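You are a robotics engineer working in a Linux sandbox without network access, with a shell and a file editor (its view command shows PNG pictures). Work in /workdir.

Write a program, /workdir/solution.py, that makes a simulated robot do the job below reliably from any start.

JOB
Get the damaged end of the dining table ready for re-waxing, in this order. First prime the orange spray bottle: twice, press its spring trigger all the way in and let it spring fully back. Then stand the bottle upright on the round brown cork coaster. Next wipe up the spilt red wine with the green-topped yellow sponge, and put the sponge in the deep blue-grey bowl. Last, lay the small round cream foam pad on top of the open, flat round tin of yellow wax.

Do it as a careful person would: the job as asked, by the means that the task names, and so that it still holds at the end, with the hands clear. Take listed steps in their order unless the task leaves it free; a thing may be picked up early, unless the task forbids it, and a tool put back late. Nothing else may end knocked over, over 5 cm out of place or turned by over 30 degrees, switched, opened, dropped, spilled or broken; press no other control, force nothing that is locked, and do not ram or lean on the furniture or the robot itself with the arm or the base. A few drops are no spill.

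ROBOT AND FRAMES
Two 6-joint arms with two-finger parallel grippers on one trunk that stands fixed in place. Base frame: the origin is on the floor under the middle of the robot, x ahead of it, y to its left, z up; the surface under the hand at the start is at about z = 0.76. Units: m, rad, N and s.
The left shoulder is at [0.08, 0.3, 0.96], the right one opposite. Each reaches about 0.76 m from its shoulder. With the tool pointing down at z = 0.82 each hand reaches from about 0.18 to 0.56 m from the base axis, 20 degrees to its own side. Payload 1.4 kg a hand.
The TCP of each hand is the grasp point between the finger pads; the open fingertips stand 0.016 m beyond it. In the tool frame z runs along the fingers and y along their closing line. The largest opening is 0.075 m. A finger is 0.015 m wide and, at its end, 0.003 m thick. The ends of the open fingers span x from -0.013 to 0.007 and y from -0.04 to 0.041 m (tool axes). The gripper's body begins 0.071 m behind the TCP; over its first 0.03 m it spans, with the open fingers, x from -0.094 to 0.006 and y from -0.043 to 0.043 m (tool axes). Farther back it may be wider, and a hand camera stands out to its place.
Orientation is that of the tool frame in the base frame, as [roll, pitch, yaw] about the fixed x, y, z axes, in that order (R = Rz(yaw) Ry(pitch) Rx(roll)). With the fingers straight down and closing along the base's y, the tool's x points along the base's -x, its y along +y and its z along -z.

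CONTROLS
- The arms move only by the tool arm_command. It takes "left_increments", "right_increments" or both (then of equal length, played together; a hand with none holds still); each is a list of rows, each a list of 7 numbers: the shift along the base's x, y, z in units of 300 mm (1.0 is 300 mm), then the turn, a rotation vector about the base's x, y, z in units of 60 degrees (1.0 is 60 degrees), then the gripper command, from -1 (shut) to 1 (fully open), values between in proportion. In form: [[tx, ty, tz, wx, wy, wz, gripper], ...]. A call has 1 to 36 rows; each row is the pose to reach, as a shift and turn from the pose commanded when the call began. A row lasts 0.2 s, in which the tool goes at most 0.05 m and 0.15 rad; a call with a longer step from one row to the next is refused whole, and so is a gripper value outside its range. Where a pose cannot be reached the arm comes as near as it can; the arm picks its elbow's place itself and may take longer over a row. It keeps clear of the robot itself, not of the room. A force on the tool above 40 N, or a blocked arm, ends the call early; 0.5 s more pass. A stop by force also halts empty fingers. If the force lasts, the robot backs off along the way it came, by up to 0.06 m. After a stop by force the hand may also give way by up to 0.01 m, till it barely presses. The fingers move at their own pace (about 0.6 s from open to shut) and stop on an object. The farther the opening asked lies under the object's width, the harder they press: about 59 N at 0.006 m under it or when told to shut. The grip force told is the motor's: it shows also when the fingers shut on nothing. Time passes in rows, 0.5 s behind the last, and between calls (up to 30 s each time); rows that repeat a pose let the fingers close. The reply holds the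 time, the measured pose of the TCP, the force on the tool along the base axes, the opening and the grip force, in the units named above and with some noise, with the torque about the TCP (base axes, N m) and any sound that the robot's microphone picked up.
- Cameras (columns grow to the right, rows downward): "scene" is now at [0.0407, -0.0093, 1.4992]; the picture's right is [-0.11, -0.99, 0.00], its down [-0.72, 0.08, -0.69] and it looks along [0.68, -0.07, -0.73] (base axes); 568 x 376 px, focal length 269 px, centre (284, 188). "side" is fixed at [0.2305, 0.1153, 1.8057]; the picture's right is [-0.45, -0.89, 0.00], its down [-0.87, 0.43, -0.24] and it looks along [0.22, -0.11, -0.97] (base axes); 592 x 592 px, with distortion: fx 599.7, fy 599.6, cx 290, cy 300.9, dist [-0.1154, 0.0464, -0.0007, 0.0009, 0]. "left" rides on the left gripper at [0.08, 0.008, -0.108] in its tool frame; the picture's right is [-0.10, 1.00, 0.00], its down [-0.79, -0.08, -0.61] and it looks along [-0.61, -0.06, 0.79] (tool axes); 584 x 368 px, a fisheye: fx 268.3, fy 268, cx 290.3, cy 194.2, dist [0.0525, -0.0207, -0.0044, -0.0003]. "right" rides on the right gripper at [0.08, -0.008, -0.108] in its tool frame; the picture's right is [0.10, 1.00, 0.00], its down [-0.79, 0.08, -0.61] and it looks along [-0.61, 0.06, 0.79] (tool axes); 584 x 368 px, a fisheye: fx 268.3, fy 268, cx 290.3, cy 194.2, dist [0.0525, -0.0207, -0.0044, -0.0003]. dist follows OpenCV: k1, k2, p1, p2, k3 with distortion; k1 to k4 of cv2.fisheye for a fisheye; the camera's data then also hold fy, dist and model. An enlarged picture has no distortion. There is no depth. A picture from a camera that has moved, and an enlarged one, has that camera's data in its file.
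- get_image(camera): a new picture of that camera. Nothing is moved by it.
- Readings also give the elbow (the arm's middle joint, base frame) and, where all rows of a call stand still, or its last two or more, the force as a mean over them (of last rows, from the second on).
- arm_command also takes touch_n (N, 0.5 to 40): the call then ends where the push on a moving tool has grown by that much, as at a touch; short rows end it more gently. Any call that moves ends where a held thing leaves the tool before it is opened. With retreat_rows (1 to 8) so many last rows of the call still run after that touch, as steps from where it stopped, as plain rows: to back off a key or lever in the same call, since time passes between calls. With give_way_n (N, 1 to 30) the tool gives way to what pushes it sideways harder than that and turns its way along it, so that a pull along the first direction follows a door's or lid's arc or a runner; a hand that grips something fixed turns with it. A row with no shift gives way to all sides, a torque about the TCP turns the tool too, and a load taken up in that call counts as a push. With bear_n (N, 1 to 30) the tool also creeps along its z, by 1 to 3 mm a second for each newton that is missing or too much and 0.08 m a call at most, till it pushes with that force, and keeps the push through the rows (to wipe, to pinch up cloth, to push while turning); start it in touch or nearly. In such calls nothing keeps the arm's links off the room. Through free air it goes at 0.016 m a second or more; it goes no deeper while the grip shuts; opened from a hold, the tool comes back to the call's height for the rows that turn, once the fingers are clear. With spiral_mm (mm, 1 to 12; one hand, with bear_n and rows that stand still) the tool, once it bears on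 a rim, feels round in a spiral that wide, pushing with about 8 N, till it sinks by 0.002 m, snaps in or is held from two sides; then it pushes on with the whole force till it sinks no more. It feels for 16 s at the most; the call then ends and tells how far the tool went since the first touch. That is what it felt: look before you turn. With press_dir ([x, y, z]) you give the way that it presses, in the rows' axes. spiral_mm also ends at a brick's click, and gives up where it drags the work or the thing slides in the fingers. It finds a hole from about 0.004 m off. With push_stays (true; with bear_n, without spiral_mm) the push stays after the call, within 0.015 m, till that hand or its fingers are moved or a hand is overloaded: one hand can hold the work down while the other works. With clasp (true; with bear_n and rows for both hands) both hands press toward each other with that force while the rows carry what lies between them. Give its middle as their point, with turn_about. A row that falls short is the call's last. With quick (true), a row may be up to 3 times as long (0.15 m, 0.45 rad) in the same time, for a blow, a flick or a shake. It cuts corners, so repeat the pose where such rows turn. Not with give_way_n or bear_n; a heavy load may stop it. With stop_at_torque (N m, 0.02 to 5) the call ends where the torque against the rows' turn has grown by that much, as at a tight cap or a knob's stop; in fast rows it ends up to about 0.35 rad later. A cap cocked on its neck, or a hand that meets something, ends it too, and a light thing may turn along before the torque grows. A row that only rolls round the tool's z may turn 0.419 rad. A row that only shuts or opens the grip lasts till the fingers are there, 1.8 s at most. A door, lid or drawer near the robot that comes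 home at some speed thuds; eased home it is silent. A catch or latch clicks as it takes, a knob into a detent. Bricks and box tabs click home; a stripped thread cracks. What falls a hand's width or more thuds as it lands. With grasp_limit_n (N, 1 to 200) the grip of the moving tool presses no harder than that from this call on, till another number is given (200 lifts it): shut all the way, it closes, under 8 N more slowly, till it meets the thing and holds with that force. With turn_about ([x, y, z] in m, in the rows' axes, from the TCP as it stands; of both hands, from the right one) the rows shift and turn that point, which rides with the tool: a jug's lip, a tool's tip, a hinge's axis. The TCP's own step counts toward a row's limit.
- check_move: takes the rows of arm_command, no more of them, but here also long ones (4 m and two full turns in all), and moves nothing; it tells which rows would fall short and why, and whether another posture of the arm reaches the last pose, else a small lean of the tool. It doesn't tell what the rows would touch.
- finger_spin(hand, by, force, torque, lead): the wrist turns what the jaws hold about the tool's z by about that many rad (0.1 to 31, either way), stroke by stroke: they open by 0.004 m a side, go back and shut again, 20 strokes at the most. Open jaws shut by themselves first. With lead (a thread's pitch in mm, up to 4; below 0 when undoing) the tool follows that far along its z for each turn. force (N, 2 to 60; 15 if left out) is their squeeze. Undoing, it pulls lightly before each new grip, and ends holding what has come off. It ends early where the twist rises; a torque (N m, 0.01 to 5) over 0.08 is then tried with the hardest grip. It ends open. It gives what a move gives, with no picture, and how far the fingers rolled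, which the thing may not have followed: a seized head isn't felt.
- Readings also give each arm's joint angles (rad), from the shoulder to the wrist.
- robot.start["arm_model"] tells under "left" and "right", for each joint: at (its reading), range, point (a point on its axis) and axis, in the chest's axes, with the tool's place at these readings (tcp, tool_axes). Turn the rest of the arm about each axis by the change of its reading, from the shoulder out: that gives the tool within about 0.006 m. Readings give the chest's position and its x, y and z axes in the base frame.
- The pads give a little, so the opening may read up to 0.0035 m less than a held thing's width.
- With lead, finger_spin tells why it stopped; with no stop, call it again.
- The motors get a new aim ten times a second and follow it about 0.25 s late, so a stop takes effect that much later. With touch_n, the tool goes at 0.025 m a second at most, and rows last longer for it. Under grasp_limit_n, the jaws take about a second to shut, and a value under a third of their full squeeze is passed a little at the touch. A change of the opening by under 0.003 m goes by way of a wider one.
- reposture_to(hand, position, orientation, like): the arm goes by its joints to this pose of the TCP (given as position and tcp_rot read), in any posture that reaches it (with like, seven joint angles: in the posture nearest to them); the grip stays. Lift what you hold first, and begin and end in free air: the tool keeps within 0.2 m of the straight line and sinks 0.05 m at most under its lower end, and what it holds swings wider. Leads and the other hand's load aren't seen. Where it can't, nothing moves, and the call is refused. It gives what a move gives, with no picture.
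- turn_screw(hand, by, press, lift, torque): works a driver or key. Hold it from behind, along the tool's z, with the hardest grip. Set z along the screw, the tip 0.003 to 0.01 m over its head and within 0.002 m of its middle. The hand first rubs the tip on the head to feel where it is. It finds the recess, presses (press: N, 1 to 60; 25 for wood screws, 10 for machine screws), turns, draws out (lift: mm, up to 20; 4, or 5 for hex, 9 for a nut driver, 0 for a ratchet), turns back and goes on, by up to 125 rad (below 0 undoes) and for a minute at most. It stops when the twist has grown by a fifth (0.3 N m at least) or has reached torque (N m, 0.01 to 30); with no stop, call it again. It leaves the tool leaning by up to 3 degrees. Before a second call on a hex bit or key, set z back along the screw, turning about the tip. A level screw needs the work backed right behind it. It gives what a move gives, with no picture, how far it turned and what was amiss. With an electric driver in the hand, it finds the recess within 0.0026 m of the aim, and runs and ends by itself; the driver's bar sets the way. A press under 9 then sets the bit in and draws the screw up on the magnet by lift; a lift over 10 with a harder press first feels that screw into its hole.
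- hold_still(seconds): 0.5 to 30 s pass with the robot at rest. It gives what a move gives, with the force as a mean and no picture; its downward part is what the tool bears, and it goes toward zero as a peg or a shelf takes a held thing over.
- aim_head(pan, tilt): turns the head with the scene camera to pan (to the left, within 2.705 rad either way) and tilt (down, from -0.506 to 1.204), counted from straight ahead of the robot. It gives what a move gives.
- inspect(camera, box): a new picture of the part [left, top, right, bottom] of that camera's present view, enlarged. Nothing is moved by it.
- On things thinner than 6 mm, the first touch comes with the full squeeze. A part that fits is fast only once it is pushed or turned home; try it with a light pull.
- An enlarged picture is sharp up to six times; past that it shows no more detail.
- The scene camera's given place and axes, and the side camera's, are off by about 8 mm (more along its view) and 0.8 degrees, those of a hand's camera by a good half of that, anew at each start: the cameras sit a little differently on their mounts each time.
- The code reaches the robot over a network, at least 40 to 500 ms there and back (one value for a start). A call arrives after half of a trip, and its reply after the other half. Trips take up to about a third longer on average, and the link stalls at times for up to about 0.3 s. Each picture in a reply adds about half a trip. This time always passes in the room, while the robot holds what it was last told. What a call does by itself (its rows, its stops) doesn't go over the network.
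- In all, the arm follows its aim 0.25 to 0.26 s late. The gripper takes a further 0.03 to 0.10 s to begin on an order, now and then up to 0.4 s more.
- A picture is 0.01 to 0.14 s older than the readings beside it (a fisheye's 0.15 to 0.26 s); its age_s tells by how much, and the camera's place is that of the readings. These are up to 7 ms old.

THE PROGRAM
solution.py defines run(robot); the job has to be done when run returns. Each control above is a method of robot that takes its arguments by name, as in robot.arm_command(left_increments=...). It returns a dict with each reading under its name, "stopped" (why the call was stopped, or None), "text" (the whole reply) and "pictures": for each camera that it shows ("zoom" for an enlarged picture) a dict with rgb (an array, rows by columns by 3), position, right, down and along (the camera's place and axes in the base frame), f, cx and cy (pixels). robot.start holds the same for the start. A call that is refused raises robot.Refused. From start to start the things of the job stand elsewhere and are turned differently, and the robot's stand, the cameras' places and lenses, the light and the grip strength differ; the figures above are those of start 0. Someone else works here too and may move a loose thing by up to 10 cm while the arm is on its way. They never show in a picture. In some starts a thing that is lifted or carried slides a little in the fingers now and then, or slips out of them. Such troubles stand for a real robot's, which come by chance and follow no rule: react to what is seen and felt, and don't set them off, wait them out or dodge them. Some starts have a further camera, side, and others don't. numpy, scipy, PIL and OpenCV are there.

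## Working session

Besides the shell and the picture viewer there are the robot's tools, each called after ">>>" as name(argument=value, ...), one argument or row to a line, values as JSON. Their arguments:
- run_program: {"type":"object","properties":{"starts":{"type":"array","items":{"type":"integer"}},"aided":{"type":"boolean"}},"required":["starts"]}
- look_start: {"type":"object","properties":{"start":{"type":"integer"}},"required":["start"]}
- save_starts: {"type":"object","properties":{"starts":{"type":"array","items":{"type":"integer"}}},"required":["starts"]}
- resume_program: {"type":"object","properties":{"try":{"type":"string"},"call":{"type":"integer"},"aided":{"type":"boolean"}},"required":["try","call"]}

Start 0 reads:
time_s: 0.0
left_position: [0.3058, 0.2991, 0.8844]
left_tcp_rot: [-3.133, 0.002, 3.136]
left_contact_force: [-0.5, -0.3, 0.0]
left_moment: [-0.03, -0.01, -0.01]
left_finger_gap: 0.075
left_grasp_force: 0.1
left_joint angles: [0.0, 0.138, 0.0, 2.066, 0.935, 1.562, -0.005]
left_elbow: [0.1161, 0.2999, 1.2208]
right_position: [0.3939, -0.3001, 0.8843]
right_tcp_rot: [-3.135, -0.012, -3.135]
right_contact_force: [-0.1, -0.5, 0.1]
right_moment: [0.0, 0.03, 0.0]
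right_finger_gap: 0.075
right_grasp_force: 0.0
right_joint angles: [0.003, 0.468, 0.0, 1.632, 1.054, 1.578, -0.005]
right_elbow: [0.1989, -0.2999, 1.1961]
chest position: [-0.0001, 0.0001, 0.9599]
chest axes: [[1.0, 0.0, 0.0], [0.0, 1.0, 0.0], [0.0, 0.0, 1.0]]
head pan, tilt: [-0.106, 0.813]
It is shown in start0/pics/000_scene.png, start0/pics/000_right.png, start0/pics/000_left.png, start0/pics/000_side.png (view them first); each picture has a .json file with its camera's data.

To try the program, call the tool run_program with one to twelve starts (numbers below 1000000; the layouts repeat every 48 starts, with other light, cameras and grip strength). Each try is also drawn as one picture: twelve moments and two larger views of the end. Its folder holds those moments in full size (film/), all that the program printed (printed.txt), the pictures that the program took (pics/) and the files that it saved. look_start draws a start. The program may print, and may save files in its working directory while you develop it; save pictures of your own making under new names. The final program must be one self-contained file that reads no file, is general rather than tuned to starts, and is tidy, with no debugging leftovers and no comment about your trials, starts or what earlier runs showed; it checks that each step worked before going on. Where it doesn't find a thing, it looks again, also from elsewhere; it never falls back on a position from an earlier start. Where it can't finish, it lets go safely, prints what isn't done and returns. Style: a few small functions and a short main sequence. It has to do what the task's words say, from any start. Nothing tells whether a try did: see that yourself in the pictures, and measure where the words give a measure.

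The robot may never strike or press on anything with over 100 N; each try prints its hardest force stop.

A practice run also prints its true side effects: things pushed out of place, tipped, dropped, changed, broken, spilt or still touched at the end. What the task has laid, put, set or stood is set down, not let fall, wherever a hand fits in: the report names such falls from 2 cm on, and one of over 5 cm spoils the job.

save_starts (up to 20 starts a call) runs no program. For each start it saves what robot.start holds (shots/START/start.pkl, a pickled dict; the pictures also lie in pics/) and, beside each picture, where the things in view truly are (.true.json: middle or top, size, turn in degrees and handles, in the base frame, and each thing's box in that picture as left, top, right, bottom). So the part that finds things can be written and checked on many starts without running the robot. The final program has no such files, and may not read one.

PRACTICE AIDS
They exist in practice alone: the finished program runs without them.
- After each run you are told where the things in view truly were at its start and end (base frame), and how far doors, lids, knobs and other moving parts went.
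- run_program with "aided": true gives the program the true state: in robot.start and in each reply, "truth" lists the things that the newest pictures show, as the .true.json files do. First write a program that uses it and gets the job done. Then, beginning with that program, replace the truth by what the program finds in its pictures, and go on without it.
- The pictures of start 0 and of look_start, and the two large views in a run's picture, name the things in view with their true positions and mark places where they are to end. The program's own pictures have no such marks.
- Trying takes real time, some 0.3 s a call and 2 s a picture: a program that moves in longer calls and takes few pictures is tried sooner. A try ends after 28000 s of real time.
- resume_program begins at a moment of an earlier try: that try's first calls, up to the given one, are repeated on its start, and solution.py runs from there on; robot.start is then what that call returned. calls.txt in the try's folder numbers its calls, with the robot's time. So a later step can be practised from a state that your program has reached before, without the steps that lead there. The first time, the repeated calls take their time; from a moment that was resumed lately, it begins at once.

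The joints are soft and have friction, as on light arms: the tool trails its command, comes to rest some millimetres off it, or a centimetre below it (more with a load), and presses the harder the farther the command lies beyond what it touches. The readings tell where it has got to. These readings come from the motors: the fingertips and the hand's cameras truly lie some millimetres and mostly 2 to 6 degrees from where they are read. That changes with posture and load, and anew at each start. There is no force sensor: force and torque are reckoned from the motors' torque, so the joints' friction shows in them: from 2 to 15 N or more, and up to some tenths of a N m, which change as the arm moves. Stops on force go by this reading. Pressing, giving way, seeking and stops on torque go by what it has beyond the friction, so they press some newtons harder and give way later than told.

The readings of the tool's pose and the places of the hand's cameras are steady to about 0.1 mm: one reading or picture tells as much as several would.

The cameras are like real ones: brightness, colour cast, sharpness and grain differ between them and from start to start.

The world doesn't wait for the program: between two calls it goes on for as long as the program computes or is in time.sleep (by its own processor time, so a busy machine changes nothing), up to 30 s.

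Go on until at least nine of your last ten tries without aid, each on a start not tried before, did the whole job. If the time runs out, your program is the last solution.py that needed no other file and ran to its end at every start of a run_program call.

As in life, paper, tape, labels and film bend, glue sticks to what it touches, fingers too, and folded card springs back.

```bash
cd /workdir; ls -laR . | head -50; cat start0/pics/*.json; nproc; free -g; python3 -c "import cv2, numpy, scipy; print(cv2.__version__, numpy.__version__, scipy.__version__)"; pip list 2>/dev/null
```

```text
.:
total 16
drwxr-xr-x  4 agent agent 4096 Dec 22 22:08 .
drwxr-xr-x 22 root  root  4096 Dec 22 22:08 ..
drwxr-xr-x  2 agent agent 4096 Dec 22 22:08 pics
drwxr-xr-x  3 agent agent 4096 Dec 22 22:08 start0

./pics:
total 8
drwxr-xr-x 2 agent agent 4096 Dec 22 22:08 .
drwxr-xr-x 4 agent agent 4096 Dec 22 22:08 ..

./start0:
total 12
drwxr-xr-x 3 agent agent 4096 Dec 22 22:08 .
drwxr-xr-x 4 agent agent 4096 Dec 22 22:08 ..
drwxr-xr-x 2 agent agent 4096 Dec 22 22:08 pics

./start0/pics:
total 1520
drwxr-xr-x 2 agent agent   4096 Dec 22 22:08 .
drwxr-xr-x 3 agent agent   4096 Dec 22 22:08 ..
-rw-r--r-- 1 agent agent    273 Jan  1  1970 000_left.json
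-rw-r--r-- 1 agent agent 316816 Jan  1  1970 000_left.png
-rw-r--r-- 1 agent agent    275 Jan  1  1970 000_right.json
-rw-r--r-- 1 agent agent 346305 Jan  1  1970 000_right.png
-rw-r--r-- 1 agent agent    199 Jan  1  1970 000_scene.json
-rw-r--r-- 1 agent agent 366860 Jan  1  1970 000_scene.png
-rw-r--r-- 1 agent agent    277 Jan  1  1970 000_side.json
-rw-r--r-- 1 agent agent 492723 Jan  1  1970 000_side.png
{"position": [0.2264, 0.308, 0.991], "right": [0.1014, 0.9948, -0.008], "down": [0.786, -0.0751, 0.6137], "along": [0.6099, -0.0685, -0.7895], "f": 268.3, "cx": 290.3, "cy": 194.2, "fy": 268.0, "dist": [0.0525, -0.0207, -0.0044, -0.0003], "model": "fisheye", "age_s": 0.23}{"position": [0.3156, -0.308, 0.9934], "right": [-0.106, 0.9944, -0.0059], "down": [0.7938, 0.0881, 0.6018], "along": [0.599, 0.0591, -0.7986], "f": 268.3, "cx": 290.3, "cy": 194.2, "fy": 268.0, "dist": [0.0525, -0.0207, -0.0044, -0.0003], "model": "fisheye", "age_s": 0.232}{"position": [0.0407, -0.0093, 1.4992], "right": [-0.1069, -0.9943, 0.0], "down": [-0.7226, 0.0777, -0.6869], "along": [0.683, -0.0734, -0.7267], "f": 269.3, "cx": 284.0, "cy": 188.0, "age_s": 0.051}{"position": [0.2305, 0.1153, 1.8057], "right": [-0.4463, -0.8949, 0.0], "down": [-0.8676, 0.4327, -0.2449], "along": [0.2191, -0.1093, -0.9696], "f": 599.7, "cx": 290.0, "cy": 300.9, "fy": 599.6, "dist": [-0.1154, 0.0464, -0.0007, 0.0009, 0], "model": "radial", "age_s": 0.05}2
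               total        used        free      shared  buff/cache   available
Mem:               3           0           3           0           0           3
Swap:              0           0           0
4.12.0 2.3.5 1.16.1
```

View /workdir/start0/pics/000_scene.png

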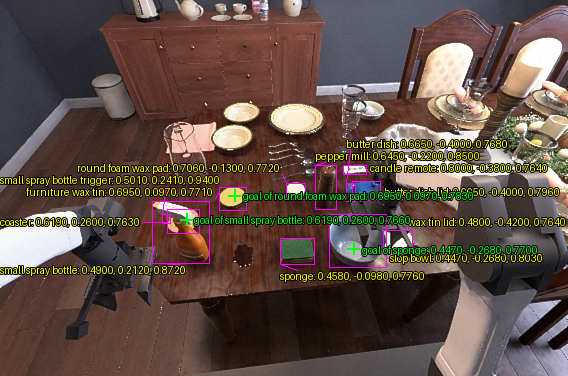

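View /workdir/start0/pics/000_side.png

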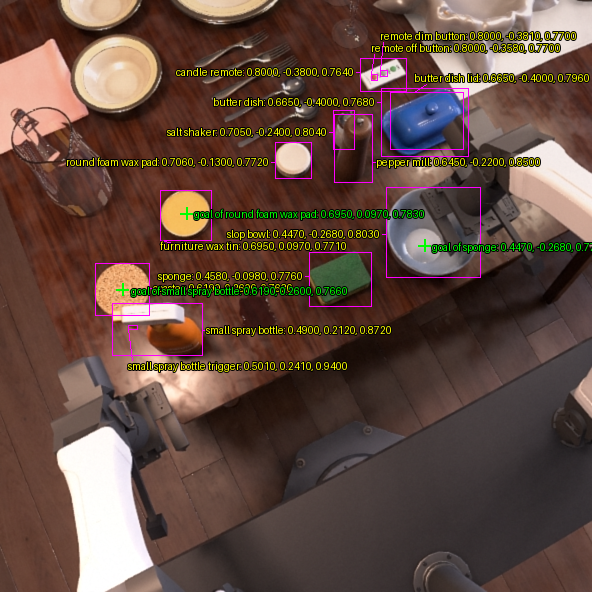

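View /workdir/start0/pics/000_left.png

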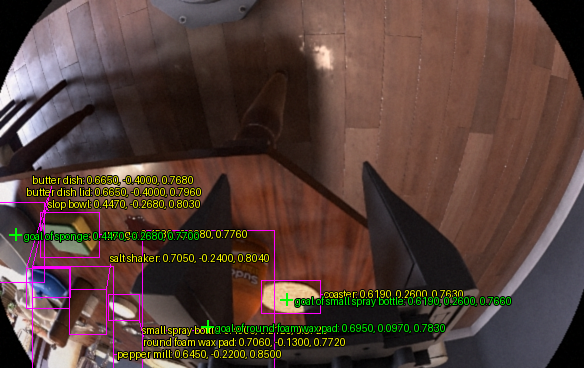

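View /workdir/start0/pics/000_right.png

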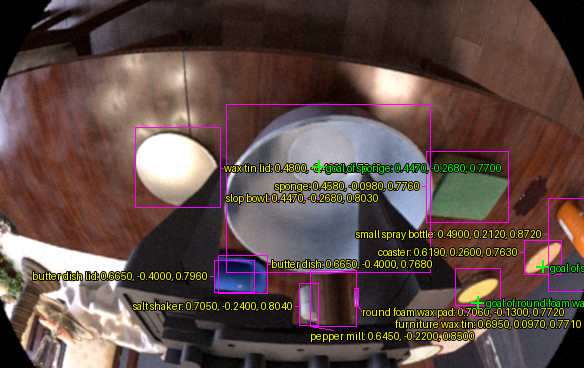

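>>> save_starts(
  starts=[0,1,2,3,4,5,6,7,8,9,10,11,12,13,14,15,16,17,18,19],
)

```text
shots/0: start.pkl, pics/000_scene.true.json, pics/000_right.true.json, pics/000_left.true.json, pics/000_side.true.json
shots/1: start.pkl, pics/000_scene.true.json, pics/000_right.true.json, pics/000_left.true.json, pics/000_side.true.json
shots/2: start.pkl, pics/000_scene.true.json, pics/000_right.true.json, pics/000_left.true.json, pics/000_side.true.json
shots/3: start.pkl, pics/000_scene.true.json, pics/000_right.true.json, pics/000_left.true.json, pics/000_side.true.json
shots/4: start.pkl, pics/000_scene.true.json, pics/000_right.true.json, pics/000_left.true.json, pics/000_side.true.json
shots/5: start.pkl, pics/000_scene.true.json, pics/000_right.true.json, pics/000_left.true.json, pics/000_side.true.json
shots/6: start.pkl, pics/000_scene.true.json, pics/000_right.true.json, pics/000_left.true.json, pics/000_side.true.json
shots/7: start.pkl, pics/000_scene.true.json, pics/000_right.true.json, pics/000_left.true.json, pics/000_side.true.json
shots/8: start.pkl, pics/000_scene.true.json, pics/000_right.true.json, pics/000_left.true.json, pics/000_side.true.json
shots/9: start.pkl, pics/000_scene.true.json, pics/000_right.true.json, pics/000_left.true.json, pics/000_side.true.json
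shots/10: start.pkl, pics/000_scene.true.json, pics/000_right.true.json, pics/000_left.true.json, pics/000_side.true.json
shots/11: start.pkl, pics/000_scene.true.json, pics/000_right.true.json, pics/000_left.true.json, pics/000_side.true.json
shots/12: start.pkl, pics/000_scene.true.json, pics/000_right.true.json, pics/000_left.true.json, pics/000_side.true.json
shots/13: start.pkl, pics/000_scene.true.json, pics/000_right.true.json, pics/000_left.true.json, pics/000_side.true.json
shots/14: start.pkl, pics/000_scene.true.json, pics/000_right.true.json, pics/000_left.true.json, pics/000_side.true.json
shots/15: start.pkl, pics/000_scene.true.json, pics/000_right.true.json, pics/000_left.true.json, pics/000_side.true.json
shots/16: start.pkl, pics/000_scene.true.json, pics/000_right.true.json, pics/000_left.true.json, pics/000_side.true.json
shots/17: start.pkl, pics/000_scene.true.json, pics/000_right.true.json, pics/000_left.true.json, pics/000_side.true.json
shots/18: start.pkl, pics/000_scene.true.json, pics/000_right.true.json, pics/000_left.true.json, pics/000_side.true.json
shots/19: start.pkl, pics/000_scene.true.json, pics/000_right.true.json, pics/000_left.true.json, pics/000_side.true.json
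```

```bash
cd /workdir; ls shots/0 shots/0/pics; cat shots/0/pics/000_scene.true.json; echo; python3 -c "
import pickle
d=pickle.load(open('shots/0/start.pkl','rb'))
for k,v in d.items():
    if k=='pictures':
        for c,p in v.items(): print(c,{a:(b.shape if a=='rgb' else b) for a,b in p.items()})
    else: print(k,repr(v))
"
```

```text
shots/0:
pics
start.pkl

shots/0/pics:
000_left.json
000_left.png
000_left.true.json
000_right.json
000_right.png
000_right.true.json
000_scene.json
000_scene.png
000_scene.true.json
000_side.json
000_side.png
000_side.true.json
{"time_s": 0.0, "things": [{"name": "small spray bottle trigger", "centre": [0.501, 0.241, 0.94], "handles": [[0.504, 0.247, 0.935]], "moves": "turns", "axis": [-0.93, 0.36, 0.0], "pivot": [0.5, 0.237, 0.963], "now": -0.0, "shut_open": [0.0, 20.0], "box": [162, 214, 170, 223]}, {"name": "small spray bottle", "centre": [0.49, 0.212, 0.872], "size": [0.099, 0.052, 0.225], "yaw": -111.0, "tilt": 0, "foot_top_z": [0.76, 0.985], "box": [152, 201, 209, 263]}, {"name": "coaster", "top": [0.619, 0.26, 0.766], "size": [0.08, 0.08], "yaw": -125.0}, {"name": "sponge", "centre": [0.458, -0.098, 0.776], "corners": [[0.486, -0.144, 0.763], [0.49, -0.054, 0.777], [0.43, -0.052, 0.763], [0.427, -0.142, 0.763]], "top_z": 0.792, "box": [280, 238, 314, 264]}, {"name": "slop bowl", "centre": [0.447, -0.268, 0.803], "size": [0.16, 0.156, 0.086], "yaw": -91.0, "tilt": 0, "foot_top_z": [0.76, 0.846], "box": [329, 214, 386, 267]}, {"name": "round foam wax pad", "centre": [0.706, -0.13, 0.772], "corners": [[0.685, -0.155, 0.772], [0.731, -0.151, 0.772], [0.727, -0.105, 0.772], [0.681, -0.109, 0.772]], "top_z": 0.784, "box": [286, 183, 305, 199]}, {"name": "furniture wax tin", "centre": [0.695, 0.097, 0.771], "size": [0.09, 0.09, 0.022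], "yaw": -106.0, "tilt": 0, "foot_top_z": [0.76, 0.781], "box": [219, 187, 246, 210]}, {"name": "wax tin lid", "centre": [0.48, -0.42, 0.764], "size": [0.098, 0.098, 0.008], "yaw": 180.0, "tilt": 0, "foot_top_z": [0.76, 0.768], "box": [383, 230, 412, 251]}, {"name": "pepper mill", "centre": [0.645, -0.22, 0.85], "size": [0.056, 0.056, 0.18], "yaw": -180.0, "tilt": 0, "foot_top_z": [0.76, 0.94], "box": [315, 165, 336, 209]}, {"name": "butter dish lid", "centre": [0.665, -0.4, 0.796], "size": [0.13, 0.071, 0.06], "yaw": -90.0, "tilt": 0, "foot_top_z": [0.766, 0.826], "handles": [[0.665, -0.4, 0.821]], "box": [352, 181, 380, 200]}, {"name": "butter dish", "centre": [0.665, -0.4, 0.768], "size": [0.17, 0.105, 0.016], "yaw": -90.0, "tilt": 0, "foot_top_z": [0.76, 0.776], "box": [346, 183, 355, 201]}, {"name": "salt shaker", "centre": [0.705, -0.24, 0.804], "size": [0.042, 0.042, 0.088], "yaw": -180.0, "tilt": 0, "foot_top_z": [0.76, 0.848]}, {"name": "coaster", "centre": [0.619, 0.26, 0.763], "size": [0.1, 0.1, 0.006], "yaw": -125.0, "tilt": 0, "foot_top_z": [0.76, 0.766], "box": [167, 209, 199, 233]}, {"name": "remote off button", "centre": [0.8, -0.358, 0.77], "handles": [[0.8, -0.358, 0.771]], "moves": "slides", "axis": [0.0, 0.0, -1.0], "now": -0.0, "shut_open": [0.0, 0.002]}, {"name": "remote dim button", "centre": [0.8, -0.381, 0.77], "handles": [[0.8, -0.381, 0.771]], "moves": "slides", "axis": [0.0, 0.0, -1.0], "now": -0.0, "shut_open": [0.0, 0.002]}, {"name": "candle remote", "centre": [0.8, -0.38, 0.764], "size": [0.04, 0.086, 0.009], "yaw": -180.0, "tilt": 0, "foot_top_z": [0.76, 0.769], "box": [343, 165, 366, 174]}]}
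stopped None
text 'time_s: 0.0\nleft_position: [0.3058, 0.2991, 0.8844]\nleft_tcp_rot: [-3.133, 0.002, 3.136]\nleft_contact_force: [-0.5, -0.3, 0.0]\nleft_moment: [-0.03, -0.01, -0.01]\nleft_finger_gap: 0.075\nleft_grasp_force: 0.1\nleft_joint angles: [0.0, 0.138, 0.0, 2.066, 0.935, 1.562, -0.005]\nleft_elbow: [0.1161, 0.2999, 1.2208]\nright_position: [0.3939, -0.3001, 0.8843]\nright_tcp_rot: [-3.135, -0.012, -3.135]\nright_contact_force: [-0.1, -0.5, 0.1]\nright_moment: [0.0, 0.03, 0.0]\nright_finger_gap: 0.075\nright_grasp_force: 0.0\nright_joint angles: [0.003, 0.468, 0.0, 1.632, 1.054, 1.578, -0.005]\nright_elbow: [0.1989, -0.2999, 1.1961]\nchest position: [-0.0001, 0.0001, 0.9599]\nchest axes: [[1.0, 0.0, 0.0], [0.0, 1.0, 0.0], [0.0, 0.0, 1.0]]\nhead pan, tilt: [-0.106, 0.813]'
time_s 0.0
left_position [0.3058, 0.2991, 0.8844]
left_tcp_rot [-3.133, 0.002, 3.136]
left_contact_force [-0.5, -0.3, 0.0]
left_moment [-0.03, -0.01, -0.01]
left_finger_gap 0.075
left_grasp_force 0.1
left_joint angles [0.0, 0.138, 0.0, 2.066, 0.935, 1.562, -0.005]
left_elbow [0.1161, 0.2999, 1.2208]
right_position [0.3939, -0.3001, 0.8843]
right_tcp_rot [-3.135, -0.012, -3.135]
right_contact_force [-0.1, -0.5, 0.1]
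right_moment [0.0, 0.03, 0.0]
right_finger_gap 0.075
right_grasp_force 0.0
right_joint angles [0.003, 0.468, 0.0, 1.632, 1.054, 1.578, -0.005]
right_elbow [0.1989, -0.2999, 1.1961]
chest position [-0.0001, 0.0001, 0.9599]
chest axes [[1.0, 0.0, 0.0], [0.0, 1.0, 0.0], [0.0, 0.0, 1.0]]
head pan, tilt [-0.106, 0.813]
scene {'position': array([ 0.0407, -0.0093,  1.4992]), 'right': array([-0.1069, -0.9943,  0.    ]), 'down': array([-0.7226,  0.0777, -0.6869]), 'along': array([ 0.683 , -0.0734, -0.7267]), 'f': 269.3, 'cx': 284.0, 'cy': 188.0, 'age_s': 0.051, 'rgb': (376, 568, 3)}
right {'position': array([ 0.3156, -0.308 ,  0.9934]), 'right': array([-0.106 ,  0.9944, -0.0059]), 'down': array([0.7938, 0.0881, 0.6018]), 'along': array([ 0.599 ,  0.0591, -0.7986]), 'f': 268.3, 'cx': 290.3, 'cy': 194.2, 'fy': 268.0, 'dist': array([ 0.0525, -0.0207, -0.0044, -0.0003]), 'model': 'fisheye', 'age_s': 0.232, 'rgb': (368, 584, 3)}
left {'position': array([0.2264, 0.308 , 0.991 ]), 'right': array([ 0.1014,  0.9948, -0.008 ]), 'down': array([ 0.786 , -0.0751,  0.6137]), 'along': array([ 0.6099, -0.0685, -0.7895]), 'f': 268.3, 'cx': 290.3, 'cy': 194.2, 'fy': 268.0, 'dist': array([ 0.0525, -0.0207, -0.0044, -0.0003]), 'model': 'fisheye', 'age_s': 0.23, 'rgb': (368, 584, 3)}
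side {'position': array([0.2305, 0.1153, 1.8057]), 'right': array([-0.4463, -0.8949,  0.    ]), 'down': array([-0.8676,  0.4327, -0.2449]), 'along': array([ 0.2191, -0.1093, -0.9696]), 'f': 599.7, 'cx': 290.0, 'cy': 300.9, 'fy': 599.6, 'dist': array([-0.1154,  0.0464, -0.0007,  0.0009,  0.    ]), 'model': 'radial', 'age_s': 0.05, 'rgb': (592, 592, 3)}
arm_model {'left': {'at': [-0.00035, 0.1384, 0.0, 2.06577, 0.93567, 1.56277, -0.00506], 'range': [[-2.58309, 3.01942], [-1.53589, 2.05949], [0.0, 0.0], [0.03491, 3.05433], [-1.53589, 1.53589], [0.03491, 3.10669], [-2.05949, 2.05949]], 'point': [[0.06, 0.3, -0.0409], [0.08, 0.3, 0.0], [0.08, 0.3, 0.0], [0.1164, 0.3, 0.2615], [0.3494, 0.3001, 0.1648], [0.389, 0.3001, 0.0909], [0.3496, 0.2998, 0.0555]], 'axis': [[0.0, 0.0, -1.0], [-0.0004, 1.0, 0.0], [0.0, 0.0, 0.0], [-0.0004, 1.0, 0.0], [-0.0004, 1.0, 0.0], [1.0, 0.0004, 0.0016], [-0.0016, 0.008, 1.0]], 'slides': [False, False, False, False, False, False, False], 'tcp': [0.3058, 0.299, -0.0756], 'tool_axes': [[-1.0, 0.0047, -0.0016], [0.0047, 1.0, -0.0079], [0.0016, -0.008, -1.0]]}, 'right': {'at': [0.00297, 0.46775, 0.0, 1.63101, 1.05488, 1.5776, -0.00436], 'range': [[-2.58309, 3.01942], [-1.53589, 2.05949], [0.0, 0.0], [0.03491, 3.05433], [-1.53589, 1.53589], [0.03491, 3.10669], [-2.05949, 2.05949]], 'point': [[0.06, -0.3, -0.0409], [0.08, -0.2999, 0.0], [0.08, -0.2999, 0.0], [0.199, -0.2996, 0.2356], [0.4409, -0.2988, 0.164], [0.4795, -0.2987, 0.0895], [0.4396, -0.2991, 0.0547]], 'axis': [[0.0, 0.0, 1.0], [-0.003, 1.0, 0.0], [0.0, 0.0, 0.0], [-0.003, 1.0, 0.0], [-0.003, 1.0, 0.0], [-0.9999, -0.003, 0.0121], [-0.0121, -0.0068, -0.9999]], 'slides': [False, False, False, False, False, False, False], 'tcp': [0.394, -0.3003, -0.0757], 'tool_axes': [[-0.9999, -0.0074, 0.0122], [-0.0075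, 1.0, -0.0067], [-0.0121, -0.0068, -0.9999]]}}
```

```bash
cd /workdir; mkdir -p dev; cat > dev/common.py <<'E'
import pickle, json, glob, numpy as np
def load(s):
    return pickle.load(open(f'/workdir/shots/{s}/start.pkl','rb'))
def truth(s):
    T={}
    for f in glob.glob(f'/workdir/shots/{s}/pics/*.true.json'):
        for t in json.load(open(f))['things']:
            T.setdefault(t['name'],{}).update({k:v for k,v in t.items() if k!='box'})
    return T
E
python3 -c "
import sys; sys.path.insert(0,'dev')
from common import *
for s in range(20):
    d=load(s); T=truth(s)
    print('==',s,d['left_position'],d['right_position'],d['chest position'],d['head pan, tilt'],list(d['pictures']), d['pictures']['scene']['position'], d['pictures']['scene']['f'])
    for n,t in T.items():
        if 'remote' in n and n!='candle remote' or n=='butter dish lid': continue
        print('   ',n,t.get('centre'),t.get('size',''),t.get('yaw',''))
"
```

```text
== 0 [0.3058, 0.2991, 0.8844] [0.3939, -0.3001, 0.8843] [-0.0001, 0.0001, 0.9599] [-0.106, 0.813] ['scene', 'right', 'left', 'side'] [ 0.0407 -0.0093  1.4992] 269.3
    small spray bottle trigger [0.501, 0.241, 0.94]  
    small spray bottle [0.49, 0.212, 0.872] [0.099, 0.052, 0.225] -111.0
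    coaster [0.619, 0.26, 0.763] [0.1, 0.1, 0.006] -125.0
    sponge [0.458, -0.098, 0.776]  
    slop bowl [0.447, -0.268, 0.803] [0.16, 0.156, 0.086] -91.0
    round foam wax pad [0.706, -0.13, 0.772]  
    furniture wax tin [0.695, 0.097, 0.771] [0.09, 0.09, 0.022] -106.0
    wax tin lid [0.48, -0.42, 0.764] [0.098, 0.098, 0.008] 180.0
    pepper mill [0.645, -0.22, 0.85] [0.056, 0.056, 0.18] -180.0
    butter dish [0.665, -0.4, 0.768] [0.17, 0.105, 0.016] -90.0
    salt shaker [0.705, -0.24, 0.804] [0.042, 0.042, 0.088] -180.0
    candle remote [0.8, -0.38, 0.764] [0.04, 0.086, 0.009] -180.0
== 1 [0.3966, 0.2972, 0.8849] [0.3972, -0.2999, 0.8844] [0.0002, 0.0001, 0.96] [0.183, 0.838] ['scene', 'right', 'left', 'side'] [0.0383 0.0156 1.4971] 228.9
    small spray bottle trigger [0.368, -0.003, 0.94]  
    small spray bottle [0.394, -0.018, 0.872] [0.099, 0.052, 0.225] -30.0
    coaster [0.586, 0.108, 0.763] [0.1, 0.1, 0.006] -110.0
    sponge [0.623, -0.035, 0.776]  
    slop bowl [0.655, -0.277, 0.803] [0.16, 0.156, 0.086] -37.0
    round foam wax pad [0.688, 0.028, 0.772]  
    furniture wax tin [0.752, 0.141, 0.771] [0.09, 0.09, 0.022] -143.0
    water jug [0.672, 0.332, 0.865] [0.175, 0.119, 0.21] 65.0
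== 2 [0.4966, 0.3017, 0.8866] [0.3967, -0.2995, 0.8843] [-0.0001, -0.0001, 0.9601] [0.042, 1.084] ['scene', 'right', 'left', 'side'] [0.0231 0.0028 1.4779] 290.0
    small spray bottle trigger [0.411, 0.255, 0.94]  
    small spray bottle [0.4, 0.226, 0.872] [0.099, 0.052, 0.225] -111.0
    coaster [0.61, 0.32, 0.763] [0.1, 0.1, 0.006] 20.0
    sponge [0.434, -0.006, 0.776]  
    slop bowl [0.416, -0.178, 0.803] [0.16, 0.156, 0.086] 82.0
    round foam wax pad [0.616, -0.054, 0.772]  
    furniture wax tin [0.564, 0.146, 0.771] [0.09, 0.09, 0.022] 61.0
    wax tin lid [0.43, -0.37, 0.764] [0.098, 0.098, 0.008] 180.0
    pepper mill [0.595, -0.17, 0.85] [0.056, 0.056, 0.18] -180.0
    butter dish [0.615, -0.35, 0.768] [0.17, 0.105, 0.016] -90.0
    salt shaker [0.655, -0.19, 0.804] [0.042, 0.042, 0.088] -180.0
    water jug [0.81, 0.31, 0.865] [0.175, 0.119, 0.21] 20.0
    candle remote [0.75, -0.33, 0.764] [0.04, 0.086, 0.009] -180.0
    soup spoon [0.74, -0.09, 0.769] [0.177, 0.045, 0.018] -88.0
== 3 [0.3039, 0.299, 0.8861] [0.3965, -0.2983, 0.8845] [0.0002, 0.0, 0.9601] [0.25, 0.85] ['scene', 'right', 'left', 'side'] [0.0364 0.021  1.4959] 227.1
    small spray bottle trigger [0.425, 0.254, 0.94]  
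    small spray bottle [0.425, 0.284, 0.872] [0.099, 0.052, 0.225] 91.0
    coaster [0.629, 0.29, 0.763] [0.1, 0.1, 0.006] -148.0
    sponge [0.551, -0.011, 0.776]  
    slop bowl [0.448, -0.197, 0.803] [0.16, 0.156, 0.086] 124.0
    round foam wax pad [0.68, 0.027, 0.772]  
    furniture wax tin [0.758, 0.143, 0.771] [0.09, 0.09, 0.022] 5.0
    wax tin lid [0.48, -0.37, 0.764] [0.098, 0.098, 0.008] 180.0
    pepper mill [0.645, -0.17, 0.85] [0.056, 0.056, 0.18] -180.0
    butter dish [0.665, -0.35, 0.768] [0.17, 0.105, 0.016] -90.0
    salt shaker [0.705, -0.19, 0.804] [0.042, 0.042, 0.088] -180.0
    candle remote [0.8, -0.33, 0.764] [0.04, 0.086, 0.009] -180.0
== 4 [0.3979, 0.3007, 0.8865] [0.398, -0.3027, 0.8845] [0.0001, -0.0002, 0.96] [0.278, 0.916] ['scene', 'right', 'left', 'side'] [0.0319 0.0222 1.4905] 214.6
    small spray bottle trigger [0.369, 0.281, 0.94]  
    small spray bottle [0.366, 0.25, 0.872] [0.099, 0.052, 0.225] -96.0
    coaster [0.541, 0.256, 0.763] [0.1, 0.1, 0.006] 55.0
    sponge [0.313, -0.017, 0.776]  
    slop bowl [0.354, -0.19, 0.803] [0.16, 0.156, 0.086] -154.0
    round foam wax pad [0.571, -0.071, 0.772]  
    furniture wax tin [0.527, 0.093, 0.771] [0.09, 0.09, 0.022] -128.0
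    wax tin lid [0.38, -0.37, 0.764] [0.098, 0.098, 0.008] 180.0
    pepper mill [0.545, -0.17, 0.85] [0.056, 0.056, 0.18] -180.0
    butter dish [0.565, -0.35, 0.768] [0.17, 0.105, 0.016] -90.0
    salt shaker [0.605, -0.19, 0.804] [0.042, 0.042, 0.088] -180.0
    candle remote [0.7, -0.33, 0.764] [0.04, 0.086, 0.009] -180.0
== 5 [0.3964, 0.2994, 0.8845] [0.3976, -0.301, 0.8842] [-0.0, -0.0002, 0.9599] [-0.105, 1.023] ['scene', 'right', 'left', 'side'] [ 0.0273 -0.0078  1.4823] 276.1
    small spray bottle trigger [0.436, 0.208, 0.94]  
    small spray bottle [0.456, 0.185, 0.872] [0.099, 0.052, 0.225] -51.0
    coaster [0.719, 0.219, 0.763] [0.1, 0.1, 0.006] -121.0
    sponge [0.499, -0.095, 0.776]  
    slop bowl [0.478, -0.247, 0.803] [0.16, 0.156, 0.086] 97.0
    round foam wax pad [0.742, -0.141, 0.772]  
    furniture wax tin [0.679, 0.027, 0.771] [0.09, 0.09, 0.022] -147.0
    wax tin lid [0.53, -0.42, 0.764] [0.098, 0.098, 0.008] 180.0
    pepper mill [0.695, -0.22, 0.85] [0.056, 0.056, 0.18] -180.0
    butter dish [0.715, -0.4, 0.768] [0.17, 0.105, 0.016] -90.0
    salt shaker [0.755, -0.24, 0.804] [0.042, 0.042, 0.088] -180.0
== 6 [0.3983, 0.2974, 0.8862] [0.3985, -0.3029, 0.8846] [0.0001, -0.0001, 0.9601] [-0.396, 0.963] ['scene', 'right', 'left', 'side'] [ 0.0258 -0.0301  1.4868] 229.9
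    small spray bottle trigger [0.395, 0.157, 0.94]  
    small spray bottle [0.426, 0.161, 0.872] [0.099, 0.052, 0.225] 7.0
    coaster [0.581, 0.142, 0.763] [0.1, 0.1, 0.006] 53.0
    sponge [0.399, -0.066, 0.776]  
    slop bowl [0.412, -0.254, 0.803] [0.16, 0.156, 0.086] 164.0
    round foam wax pad [0.626, 0.011, 0.772]  
    furniture wax tin [0.748, 0.102, 0.771] [0.09, 0.09, 0.022] -23.0
    wax tin lid [0.43, -0.42, 0.764] [0.098, 0.098, 0.008] 180.0
    pepper mill [0.595, -0.22, 0.85] [0.056, 0.056, 0.18] -180.0
    butter dish [0.615, -0.4, 0.768] [0.17, 0.105, 0.016] -90.0
    salt shaker [0.655, -0.24, 0.804] [0.042, 0.042, 0.088] -180.0
    candle remote [0.75, -0.38, 0.764] [0.04, 0.086, 0.009] -180.0
== 7 [0.3068, 0.2979, 0.8848] [0.3983, -0.3023, 0.8847] [0.0001, 0.0001, 0.9599] [-0.148, 1.107] ['scene', 'right', 'left', 'side'] [ 0.0205 -0.01    1.4763] 220.4
    small spray bottle trigger [0.426, 0.258, 0.94]  
    small spray bottle [0.43, 0.227, 0.872] [0.099, 0.052, 0.225] -83.0
    coaster [0.672, 0.25, 0.763] [0.1, 0.1, 0.006] -84.0
    sponge [0.577, -0.042, 0.776]  
    slop bowl [0.422, -0.25, 0.803] [0.16, 0.156, 0.086] 11.0
    round foam wax pad [0.699, -0.093, 0.772]  
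    furniture wax tin [0.694, 0.009, 0.771] [0.09, 0.09, 0.022] -180.0
    wax tin lid [0.48, -0.42, 0.764] [0.098, 0.098, 0.008] 180.0
    pepper mill [0.645, -0.22, 0.85] [0.056, 0.056, 0.18] -180.0
    butter dish [0.665, -0.4, 0.768] [0.17, 0.105, 0.016] -90.0
    salt shaker [0.705, -0.24, 0.804] [0.042, 0.042, 0.088] -180.0
    candle remote [0.8, -0.38, 0.764] [0.04, 0.086, 0.009] -180.0
== 8 [0.4968, 0.301, 0.8883] [0.3943, -0.3028, 0.8843] [-0.0001, -0.0001, 0.96] [-0.009, 0.922] ['scene', 'right', 'left', 'side'] [ 3.4600e-02 -7.0000e-04  1.4901e+00] 263.1
    small spray bottle trigger [0.42, 0.267, 0.94]  
    small spray bottle [0.392, 0.255, 0.872] [0.099, 0.052, 0.225] -157.0
    coaster [0.596, 0.197, 0.763] [0.1, 0.1, 0.006] -44.0
    sponge [0.436, -0.05, 0.776]  
    slop bowl [0.381, -0.247, 0.803] [0.16, 0.156, 0.086] -15.0
    round foam wax pad [0.659, -0.033, 0.772]  
    furniture wax tin [0.557, 0.056, 0.771] [0.09, 0.09, 0.022] 93.0
    wax tin lid [0.43, -0.42, 0.764] [0.098, 0.098, 0.008] 180.0
    pepper mill [0.595, -0.22, 0.85] [0.056, 0.056, 0.18] -180.0
    butter dish [0.615, -0.4, 0.768] [0.17, 0.105, 0.016] -90.0
    salt shaker [0.655, -0.24, 0.804] [0.042, 0.042, 0.088] -180.0
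    water jug [0.81, 0.26, 0.865] [0.175, 0.119, 0.21] 20.0
    candle remote [0.75, -0.38, 0.764] [0.04, 0.086, 0.009] -180.0
    soup spoon [0.74, -0.14, 0.769] [0.177, 0.045, 0.018] -88.0
== 9 [0.4983, 0.3, 0.8637] [0.3972, -0.3001, 0.8846] [-0.0, 0.0002, 0.9601] [-0.026, 0.922] ['scene', 'right', 'left', 'side'] [ 0.0346 -0.0022  1.49  ] 239.6
    small spray bottle trigger [0.392, 0.248, 0.94]  
    small spray bottle [0.423, 0.244, 0.872] [0.099, 0.052, 0.225] -7.0
    coaster [0.581, 0.259, 0.763] [0.1, 0.1, 0.006] -38.0
    sponge [0.444, -0.094, 0.776]  
    slop bowl [0.429, -0.27, 0.803] [0.16, 0.156, 0.086] -87.0
    round foam wax pad [0.611, -0.131, 0.772]  
    furniture wax tin [0.57, 0.068, 0.771] [0.09, 0.09, 0.022] -123.0
    wax tin lid [0.43, -0.42, 0.764] [0.098, 0.098, 0.008] 180.0
    pepper mill [0.595, -0.22, 0.85] [0.056, 0.056, 0.18] -180.0
    butter dish [0.615, -0.4, 0.768] [0.17, 0.105, 0.016] -90.0
    salt shaker [0.655, -0.24, 0.804] [0.042, 0.042, 0.088] -180.0
    water jug [0.81, 0.26, 0.865] [0.175, 0.119, 0.21] 20.0
    candle remote [0.75, -0.38, 0.764] [0.04, 0.086, 0.009] -180.0
    soup spoon [0.74, -0.14, 0.769] [0.177, 0.045, 0.018] -88.0
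== 10 [0.3977, 0.2979, 0.8849] [0.3977, -0.2995, 0.8845] [-0.0001, 0.0, 0.9599] [0.075, 0.984] ['scene', 'right', 'left', 'side'] [0.0302 0.0058 1.4852] 274.6
    small spray bottle trigger [0.341, -0.001, 0.94]  
    small spray bottle [0.33, 0.028, 0.872] [0.099, 0.052, 0.225] 110.0
    coaster [0.417, 0.17, 0.763] [0.1, 0.1, 0.006] -83.0
    sponge [0.528, -0.219, 0.776]  
    slop bowl [0.675, -0.327, 0.803] [0.16, 0.156, 0.086] -39.0
    round foam wax pad [0.636, -0.027, 0.772]  
    furniture wax tin [0.697, 0.131, 0.771] [0.09, 0.09, 0.022] -60.0
    water jug [0.601, 0.332, 0.865] [0.175, 0.119, 0.21] 65.0
    pepper mill [0.788, -0.159, 0.85] [0.056, 0.056, 0.18] -135.0
    folded napkin [0.747, 0.513, 0.762]  
    soup bowl [0.827, 0.332, 0.783] [0.18, 0.18, 0.047] -95.0
    wax tin lid [0.813, -0.417, 0.764] [0.098, 0.098, 0.008] -135.0
== 11 [0.3023, 0.3003, 0.8902] [0.3981, -0.2995, 0.8848] [0.0001, 0.0001, 0.96] [0.07, 0.922] ['scene', 'right', 'left', 'side'] [0.0345 0.0056 1.4901] 280.3
    small spray bottle trigger [0.491, 0.226, 0.94]  
    small spray bottle [0.46, 0.228, 0.872] [0.099, 0.052, 0.225] 176.0
    coaster [0.596, 0.314, 0.763] [0.1, 0.1, 0.006] -80.0
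    sponge [0.395, -0.016, 0.776]  
    slop bowl [0.418, -0.172, 0.803] [0.16, 0.156, 0.086] -164.0
    round foam wax pad [0.626, 0.001, 0.772]  
    furniture wax tin [0.732, 0.139, 0.771] [0.09, 0.09, 0.022] -96.0
    wax tin lid [0.43, -0.37, 0.764] [0.098, 0.098, 0.008] 180.0
    pepper mill [0.595, -0.17, 0.85] [0.056, 0.056, 0.18] -180.0
    butter dish [0.615, -0.35, 0.768] [0.17, 0.105, 0.016] -90.0
    salt shaker [0.655, -0.19, 0.804] [0.042, 0.042, 0.088] -180.0
    candle remote [0.75, -0.33, 0.764] [0.04, 0.086, 0.009] -180.0
== 12 [0.3976, 0.2983, 0.8857] [0.3975, -0.3029, 0.8846] [-0.0, 0.0, 0.9601] [-0.305, 0.869] ['scene', 'right', 'left', 'side'] [ 0.0341 -0.0252  1.4944] 263.4
    small spray bottle trigger [0.515, 0.148, 0.94]  
    small spray bottle [0.498, 0.173, 0.872] [0.099, 0.052, 0.225] 125.0
    coaster [0.674, 0.238, 0.763] [0.1, 0.1, 0.006] 29.0
    sponge [0.446, -0.12, 0.776]  
    slop bowl [0.491, -0.292, 0.803] [0.16, 0.156, 0.086] -13.0
    round foam wax pad [0.683, -0.085, 0.772]  
    furniture wax tin [0.638, 0.049, 0.771] [0.09, 0.09, 0.022] -82.0
    wax tin lid [0.48, -0.47, 0.764] [0.098, 0.098, 0.008] 180.0
    pepper mill [0.645, -0.27, 0.85] [0.056, 0.056, 0.18] -180.0
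    salt shaker [0.705, -0.29, 0.804] [0.042, 0.042, 0.088] -180.0
    butter dish [0.665, -0.45, 0.768] [0.17, 0.105, 0.016] -90.0
    soup spoon [0.79, -0.19, 0.769] [0.177, 0.045, 0.018] -88.0
== 13 [0.4975, 0.2989, 0.8876] [0.3991, -0.3016, 0.8845] [-0.0, -0.0, 0.96] [-0.014, 0.906] ['scene', 'right', 'left', 'side'] [ 3.5600e-02 -1.2000e-03  1.4914e+00] 259.6
    small spray bottle trigger [0.403, 0.245, 0.94]  
    small spray bottle [0.415, 0.273, 0.872] [0.099, 0.052, 0.225] 67.0
    coaster [0.564, 0.339, 0.763] [0.1, 0.1, 0.006] 132.0
    sponge [0.458, -0.032, 0.776]  
    slop bowl [0.469, -0.172, 0.803] [0.16, 0.156, 0.086] 180.0
    round foam wax pad [0.637, -0.073, 0.772]  
    furniture wax tin [0.656, 0.114, 0.771] [0.09, 0.09, 0.022] 39.0
    wax tin lid [0.43, -0.37, 0.764] [0.098, 0.098, 0.008] 180.0
    pepper mill [0.595, -0.17, 0.85] [0.056, 0.056, 0.18] -180.0
    butter dish [0.615, -0.35, 0.768] [0.17, 0.105, 0.016] -90.0
    salt shaker [0.655, -0.19, 0.804] [0.042, 0.042, 0.088] -180.0
    water jug [0.81, 0.31, 0.865] [0.175, 0.119, 0.21] 20.0
    candle remote [0.75, -0.33, 0.764] [0.04, 0.086, 0.009] -180.0
    soup spoon [0.74, -0.09, 0.769] [0.177, 0.045, 0.018] -88.0
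== 14 [0.3961, 0.2976, 0.8857] [0.3979, -0.3032, 0.8847] [0.0002, 0.0002, 0.9602] [-0.171, 0.913] ['scene', 'right', 'left', 'side'] [ 0.0341 -0.0138  1.4908] 275.1
    small spray bottle trigger [0.517, 0.143, 0.94]  
    small spray bottle [0.518, 0.174, 0.872] [0.099, 0.052, 0.225] 89.0
    coaster [0.684, 0.27, 0.763] [0.1, 0.1, 0.006] 7.0
    sponge [0.477, -0.115, 0.776]  
    slop bowl [0.476, -0.269, 0.803] [0.16, 0.156, 0.086] 94.0
    round foam wax pad [0.672, -0.132, 0.772]  
    furniture wax tin [0.667, 0.024, 0.771] [0.09, 0.09, 0.022] -87.0
    wax tin lid [0.48, -0.42, 0.764] [0.098, 0.098, 0.008] 180.0
    pepper mill [0.645, -0.22, 0.85] [0.056, 0.056, 0.18] -180.0
    butter dish [0.665, -0.4, 0.768] [0.17, 0.105, 0.016] -90.0
    salt shaker [0.705, -0.24, 0.804] [0.042, 0.042, 0.088] -180.0
    candle remote [0.8, -0.38, 0.764] [0.04, 0.086, 0.009] -180.0
== 15 [0.3965, 0.303, 0.8855] [0.3973, -0.3024, 0.8847] [-0.0, 0.0001, 0.96] [-0.326, 1.169] ['scene', 'right', 'left', 'side'] [ 0.013  -0.0199  1.4722] 281.5
    small spray bottle trigger [0.396, 0.113, 0.94]  
    small spray bottle [0.366, 0.121, 0.872] [0.099, 0.052, 0.225] 165.0
    coaster [0.543, 0.145, 0.763] [0.1, 0.1, 0.006] -9.0
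    sponge [0.43, -0.13, 0.776]  
    slop bowl [0.34, -0.284, 0.803] [0.16, 0.156, 0.086] 152.0
    round foam wax pad [0.54, -0.147, 0.772]  
    furniture wax tin [0.586, -0.033, 0.771] [0.09, 0.09, 0.022] 99.0
    pepper mill [0.545, -0.27, 0.85] [0.056, 0.056, 0.18] -180.0
    wax tin lid [0.38, -0.47, 0.764] [0.098, 0.098, 0.008] 180.0
    salt shaker [0.605, -0.29, 0.804] [0.042, 0.042, 0.088] -180.0
    butter dish [0.565, -0.45, 0.768] [0.17, 0.105, 0.016] -90.0
    soup spoon [0.69, -0.19, 0.769] [0.177, 0.045, 0.018] -88.0
== 16 [0.3967, 0.2972, 0.8852] [0.3969, -0.3032, 0.8842] [0.0001, 0.0002, 0.9599] [-0.202, 0.901] ['scene', 'right', 'left', 'side'] [ 0.0343 -0.0165  1.4918] 276.4
    small spray bottle trigger [0.425, 0.182, 0.94]  
    small spray bottle [0.396, 0.192, 0.872] [0.099, 0.052, 0.225] 160.0
    coaster [0.53, 0.248, 0.763] [0.1, 0.1, 0.006] -87.0
    sponge [0.478, 0.014, 0.776]  
    slop bowl [0.365, -0.212, 0.803] [0.16, 0.156, 0.086] -173.0
    round foam wax pad [0.542, -0.095, 0.772]  
    furniture wax tin [0.611, 0.075, 0.771] [0.09, 0.09, 0.022] 154.0
    wax tin lid [0.38, -0.42, 0.764] [0.098, 0.098, 0.008] 180.0
    pepper mill [0.545, -0.22, 0.85] [0.056, 0.056, 0.18] -180.0
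    butter dish [0.565, -0.4, 0.768] [0.17, 0.105, 0.016] -90.0
    salt shaker [0.605, -0.24, 0.804] [0.042, 0.042, 0.088] -180.0
    candle remote [0.7, -0.38, 0.764] [0.04, 0.086, 0.009] -180.0
    soup spoon [0.69, -0.14, 0.769] [0.177, 0.045, 0.018] -88.0
== 17 [0.3032, 0.2982, 0.892] [0.3975, -0.3034, 0.8846] [0.0001, 0.0001, 0.9601] [0.122, 0.763] ['scene', 'right', 'left', 'side'] [0.0433 0.011  1.5036] 240.7
    small spray bottle trigger [0.554, 0.216, 0.94]  
    small spray bottle [0.527, 0.231, 0.872] [0.099, 0.052, 0.225] 152.0
    coaster [0.668, 0.236, 0.763] [0.1, 0.1, 0.006] -67.0
    sponge [0.524, -0.067, 0.776]  
    slop bowl [0.515, -0.228, 0.803] [0.16, 0.156, 0.086] 180.0
    round foam wax pad [0.664, -0.056, 0.772]  
    furniture wax tin [0.701, 0.078, 0.771] [0.09, 0.09, 0.022] 82.0
    wax tin lid [0.48, -0.42, 0.764] [0.098, 0.098, 0.008] 180.0
    pepper mill [0.645, -0.22, 0.85] [0.056, 0.056, 0.18] -180.0
    butter dish [0.665, -0.4, 0.768] [0.17, 0.105, 0.016] -90.0
    salt shaker [0.705, -0.24, 0.804] [0.042, 0.042, 0.088] -180.0
    candle remote [0.8, -0.38, 0.764] [0.04, 0.086, 0.009] -180.0
    soup spoon [0.79, -0.14, 0.769] [0.177, 0.045, 0.018] -88.0
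== 18 [0.3059, 0.2997, 0.8851] [0.3982, -0.3007, 0.8848] [-0.0001, 0.0001, 0.9602] [0.094, 0.915] ['scene', 'right', 'left', 'side'] [0.0348 0.0076 1.4907] 260.6
    small spray bottle trigger [0.486, 0.21, 0.94]  
    small spray bottle [0.465, 0.233, 0.872] [0.099, 0.052, 0.225] 133.0
    coaster [0.597, 0.196, 0.763] [0.1, 0.1, 0.006] 63.0
    sponge [0.465, -0.101, 0.776]  
    slop bowl [0.373, -0.244, 0.803] [0.16, 0.156, 0.086] -11.0
    round foam wax pad [0.599, 0.07, 0.772]  
    furniture wax tin [0.722, 0.028, 0.771] [0.09, 0.09, 0.022] -69.0
    wax tin lid [0.43, -0.42, 0.764] [0.098, 0.098, 0.008] 180.0
    pepper mill [0.595, -0.22, 0.85] [0.056, 0.056, 0.18] -180.0
    butter dish [0.615, -0.4, 0.768] [0.17, 0.105, 0.016] -90.0
    salt shaker [0.655, -0.24, 0.804] [0.042, 0.042, 0.088] -180.0
    candle remote [0.75, -0.38, 0.764] [0.04, 0.086, 0.009] -180.0
== 19 [0.499, 0.3017, 0.8923] [0.3982, -0.3009, 0.8848] [-0.0001, -0.0001, 0.96] [0.279, 0.939] ['scene', 'right', 'left', 'side'] [0.0304 0.0219 1.4888] 249.6
    small spray bottle trigger [0.417, 0.304, 0.94]  
    small spray bottle [0.428, 0.275, 0.872] [0.099, 0.052, 0.225] -69.0
    coaster [0.671, 0.337, 0.763] [0.1, 0.1, 0.006] -17.0
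    sponge [0.401, -0.026, 0.776]  
    slop bowl [0.497, -0.188, 0.803] [0.16, 0.156, 0.086] 16.0
    round foam wax pad [0.63, -0.034, 0.772]  
    furniture wax tin [0.746, 0.112, 0.771] [0.09, 0.09, 0.022] -116.0
    wax tin lid [0.48, -0.37, 0.764] [0.098, 0.098, 0.008] 180.0
    pepper mill [0.645, -0.17, 0.85] [0.056, 0.056, 0.18] -180.0
    butter dish [0.665, -0.35, 0.768] [0.17, 0.105, 0.016] -90.0
    salt shaker [0.705, -0.19, 0.804] [0.042, 0.042, 0.088] -180.0
    water jug [0.86, 0.31, 0.865] [0.175, 0.119, 0.21] 20.0
```

```bash
cd /workdir; python3 -c "
import sys; sys.path.insert(0,'dev')
from common import *
from PIL import Image
for k in range(2):
    im=Image.new('RGB',(568*3,376*3))
    for i in range(9):
        d=load(k*9+i); im.paste(Image.fromarray(d['pictures']['scene']['rgb']),(568*(i%3),376*(i//3)))
    im.save(f'dev/m{k}.png')
"
```

```text
(no output)
```

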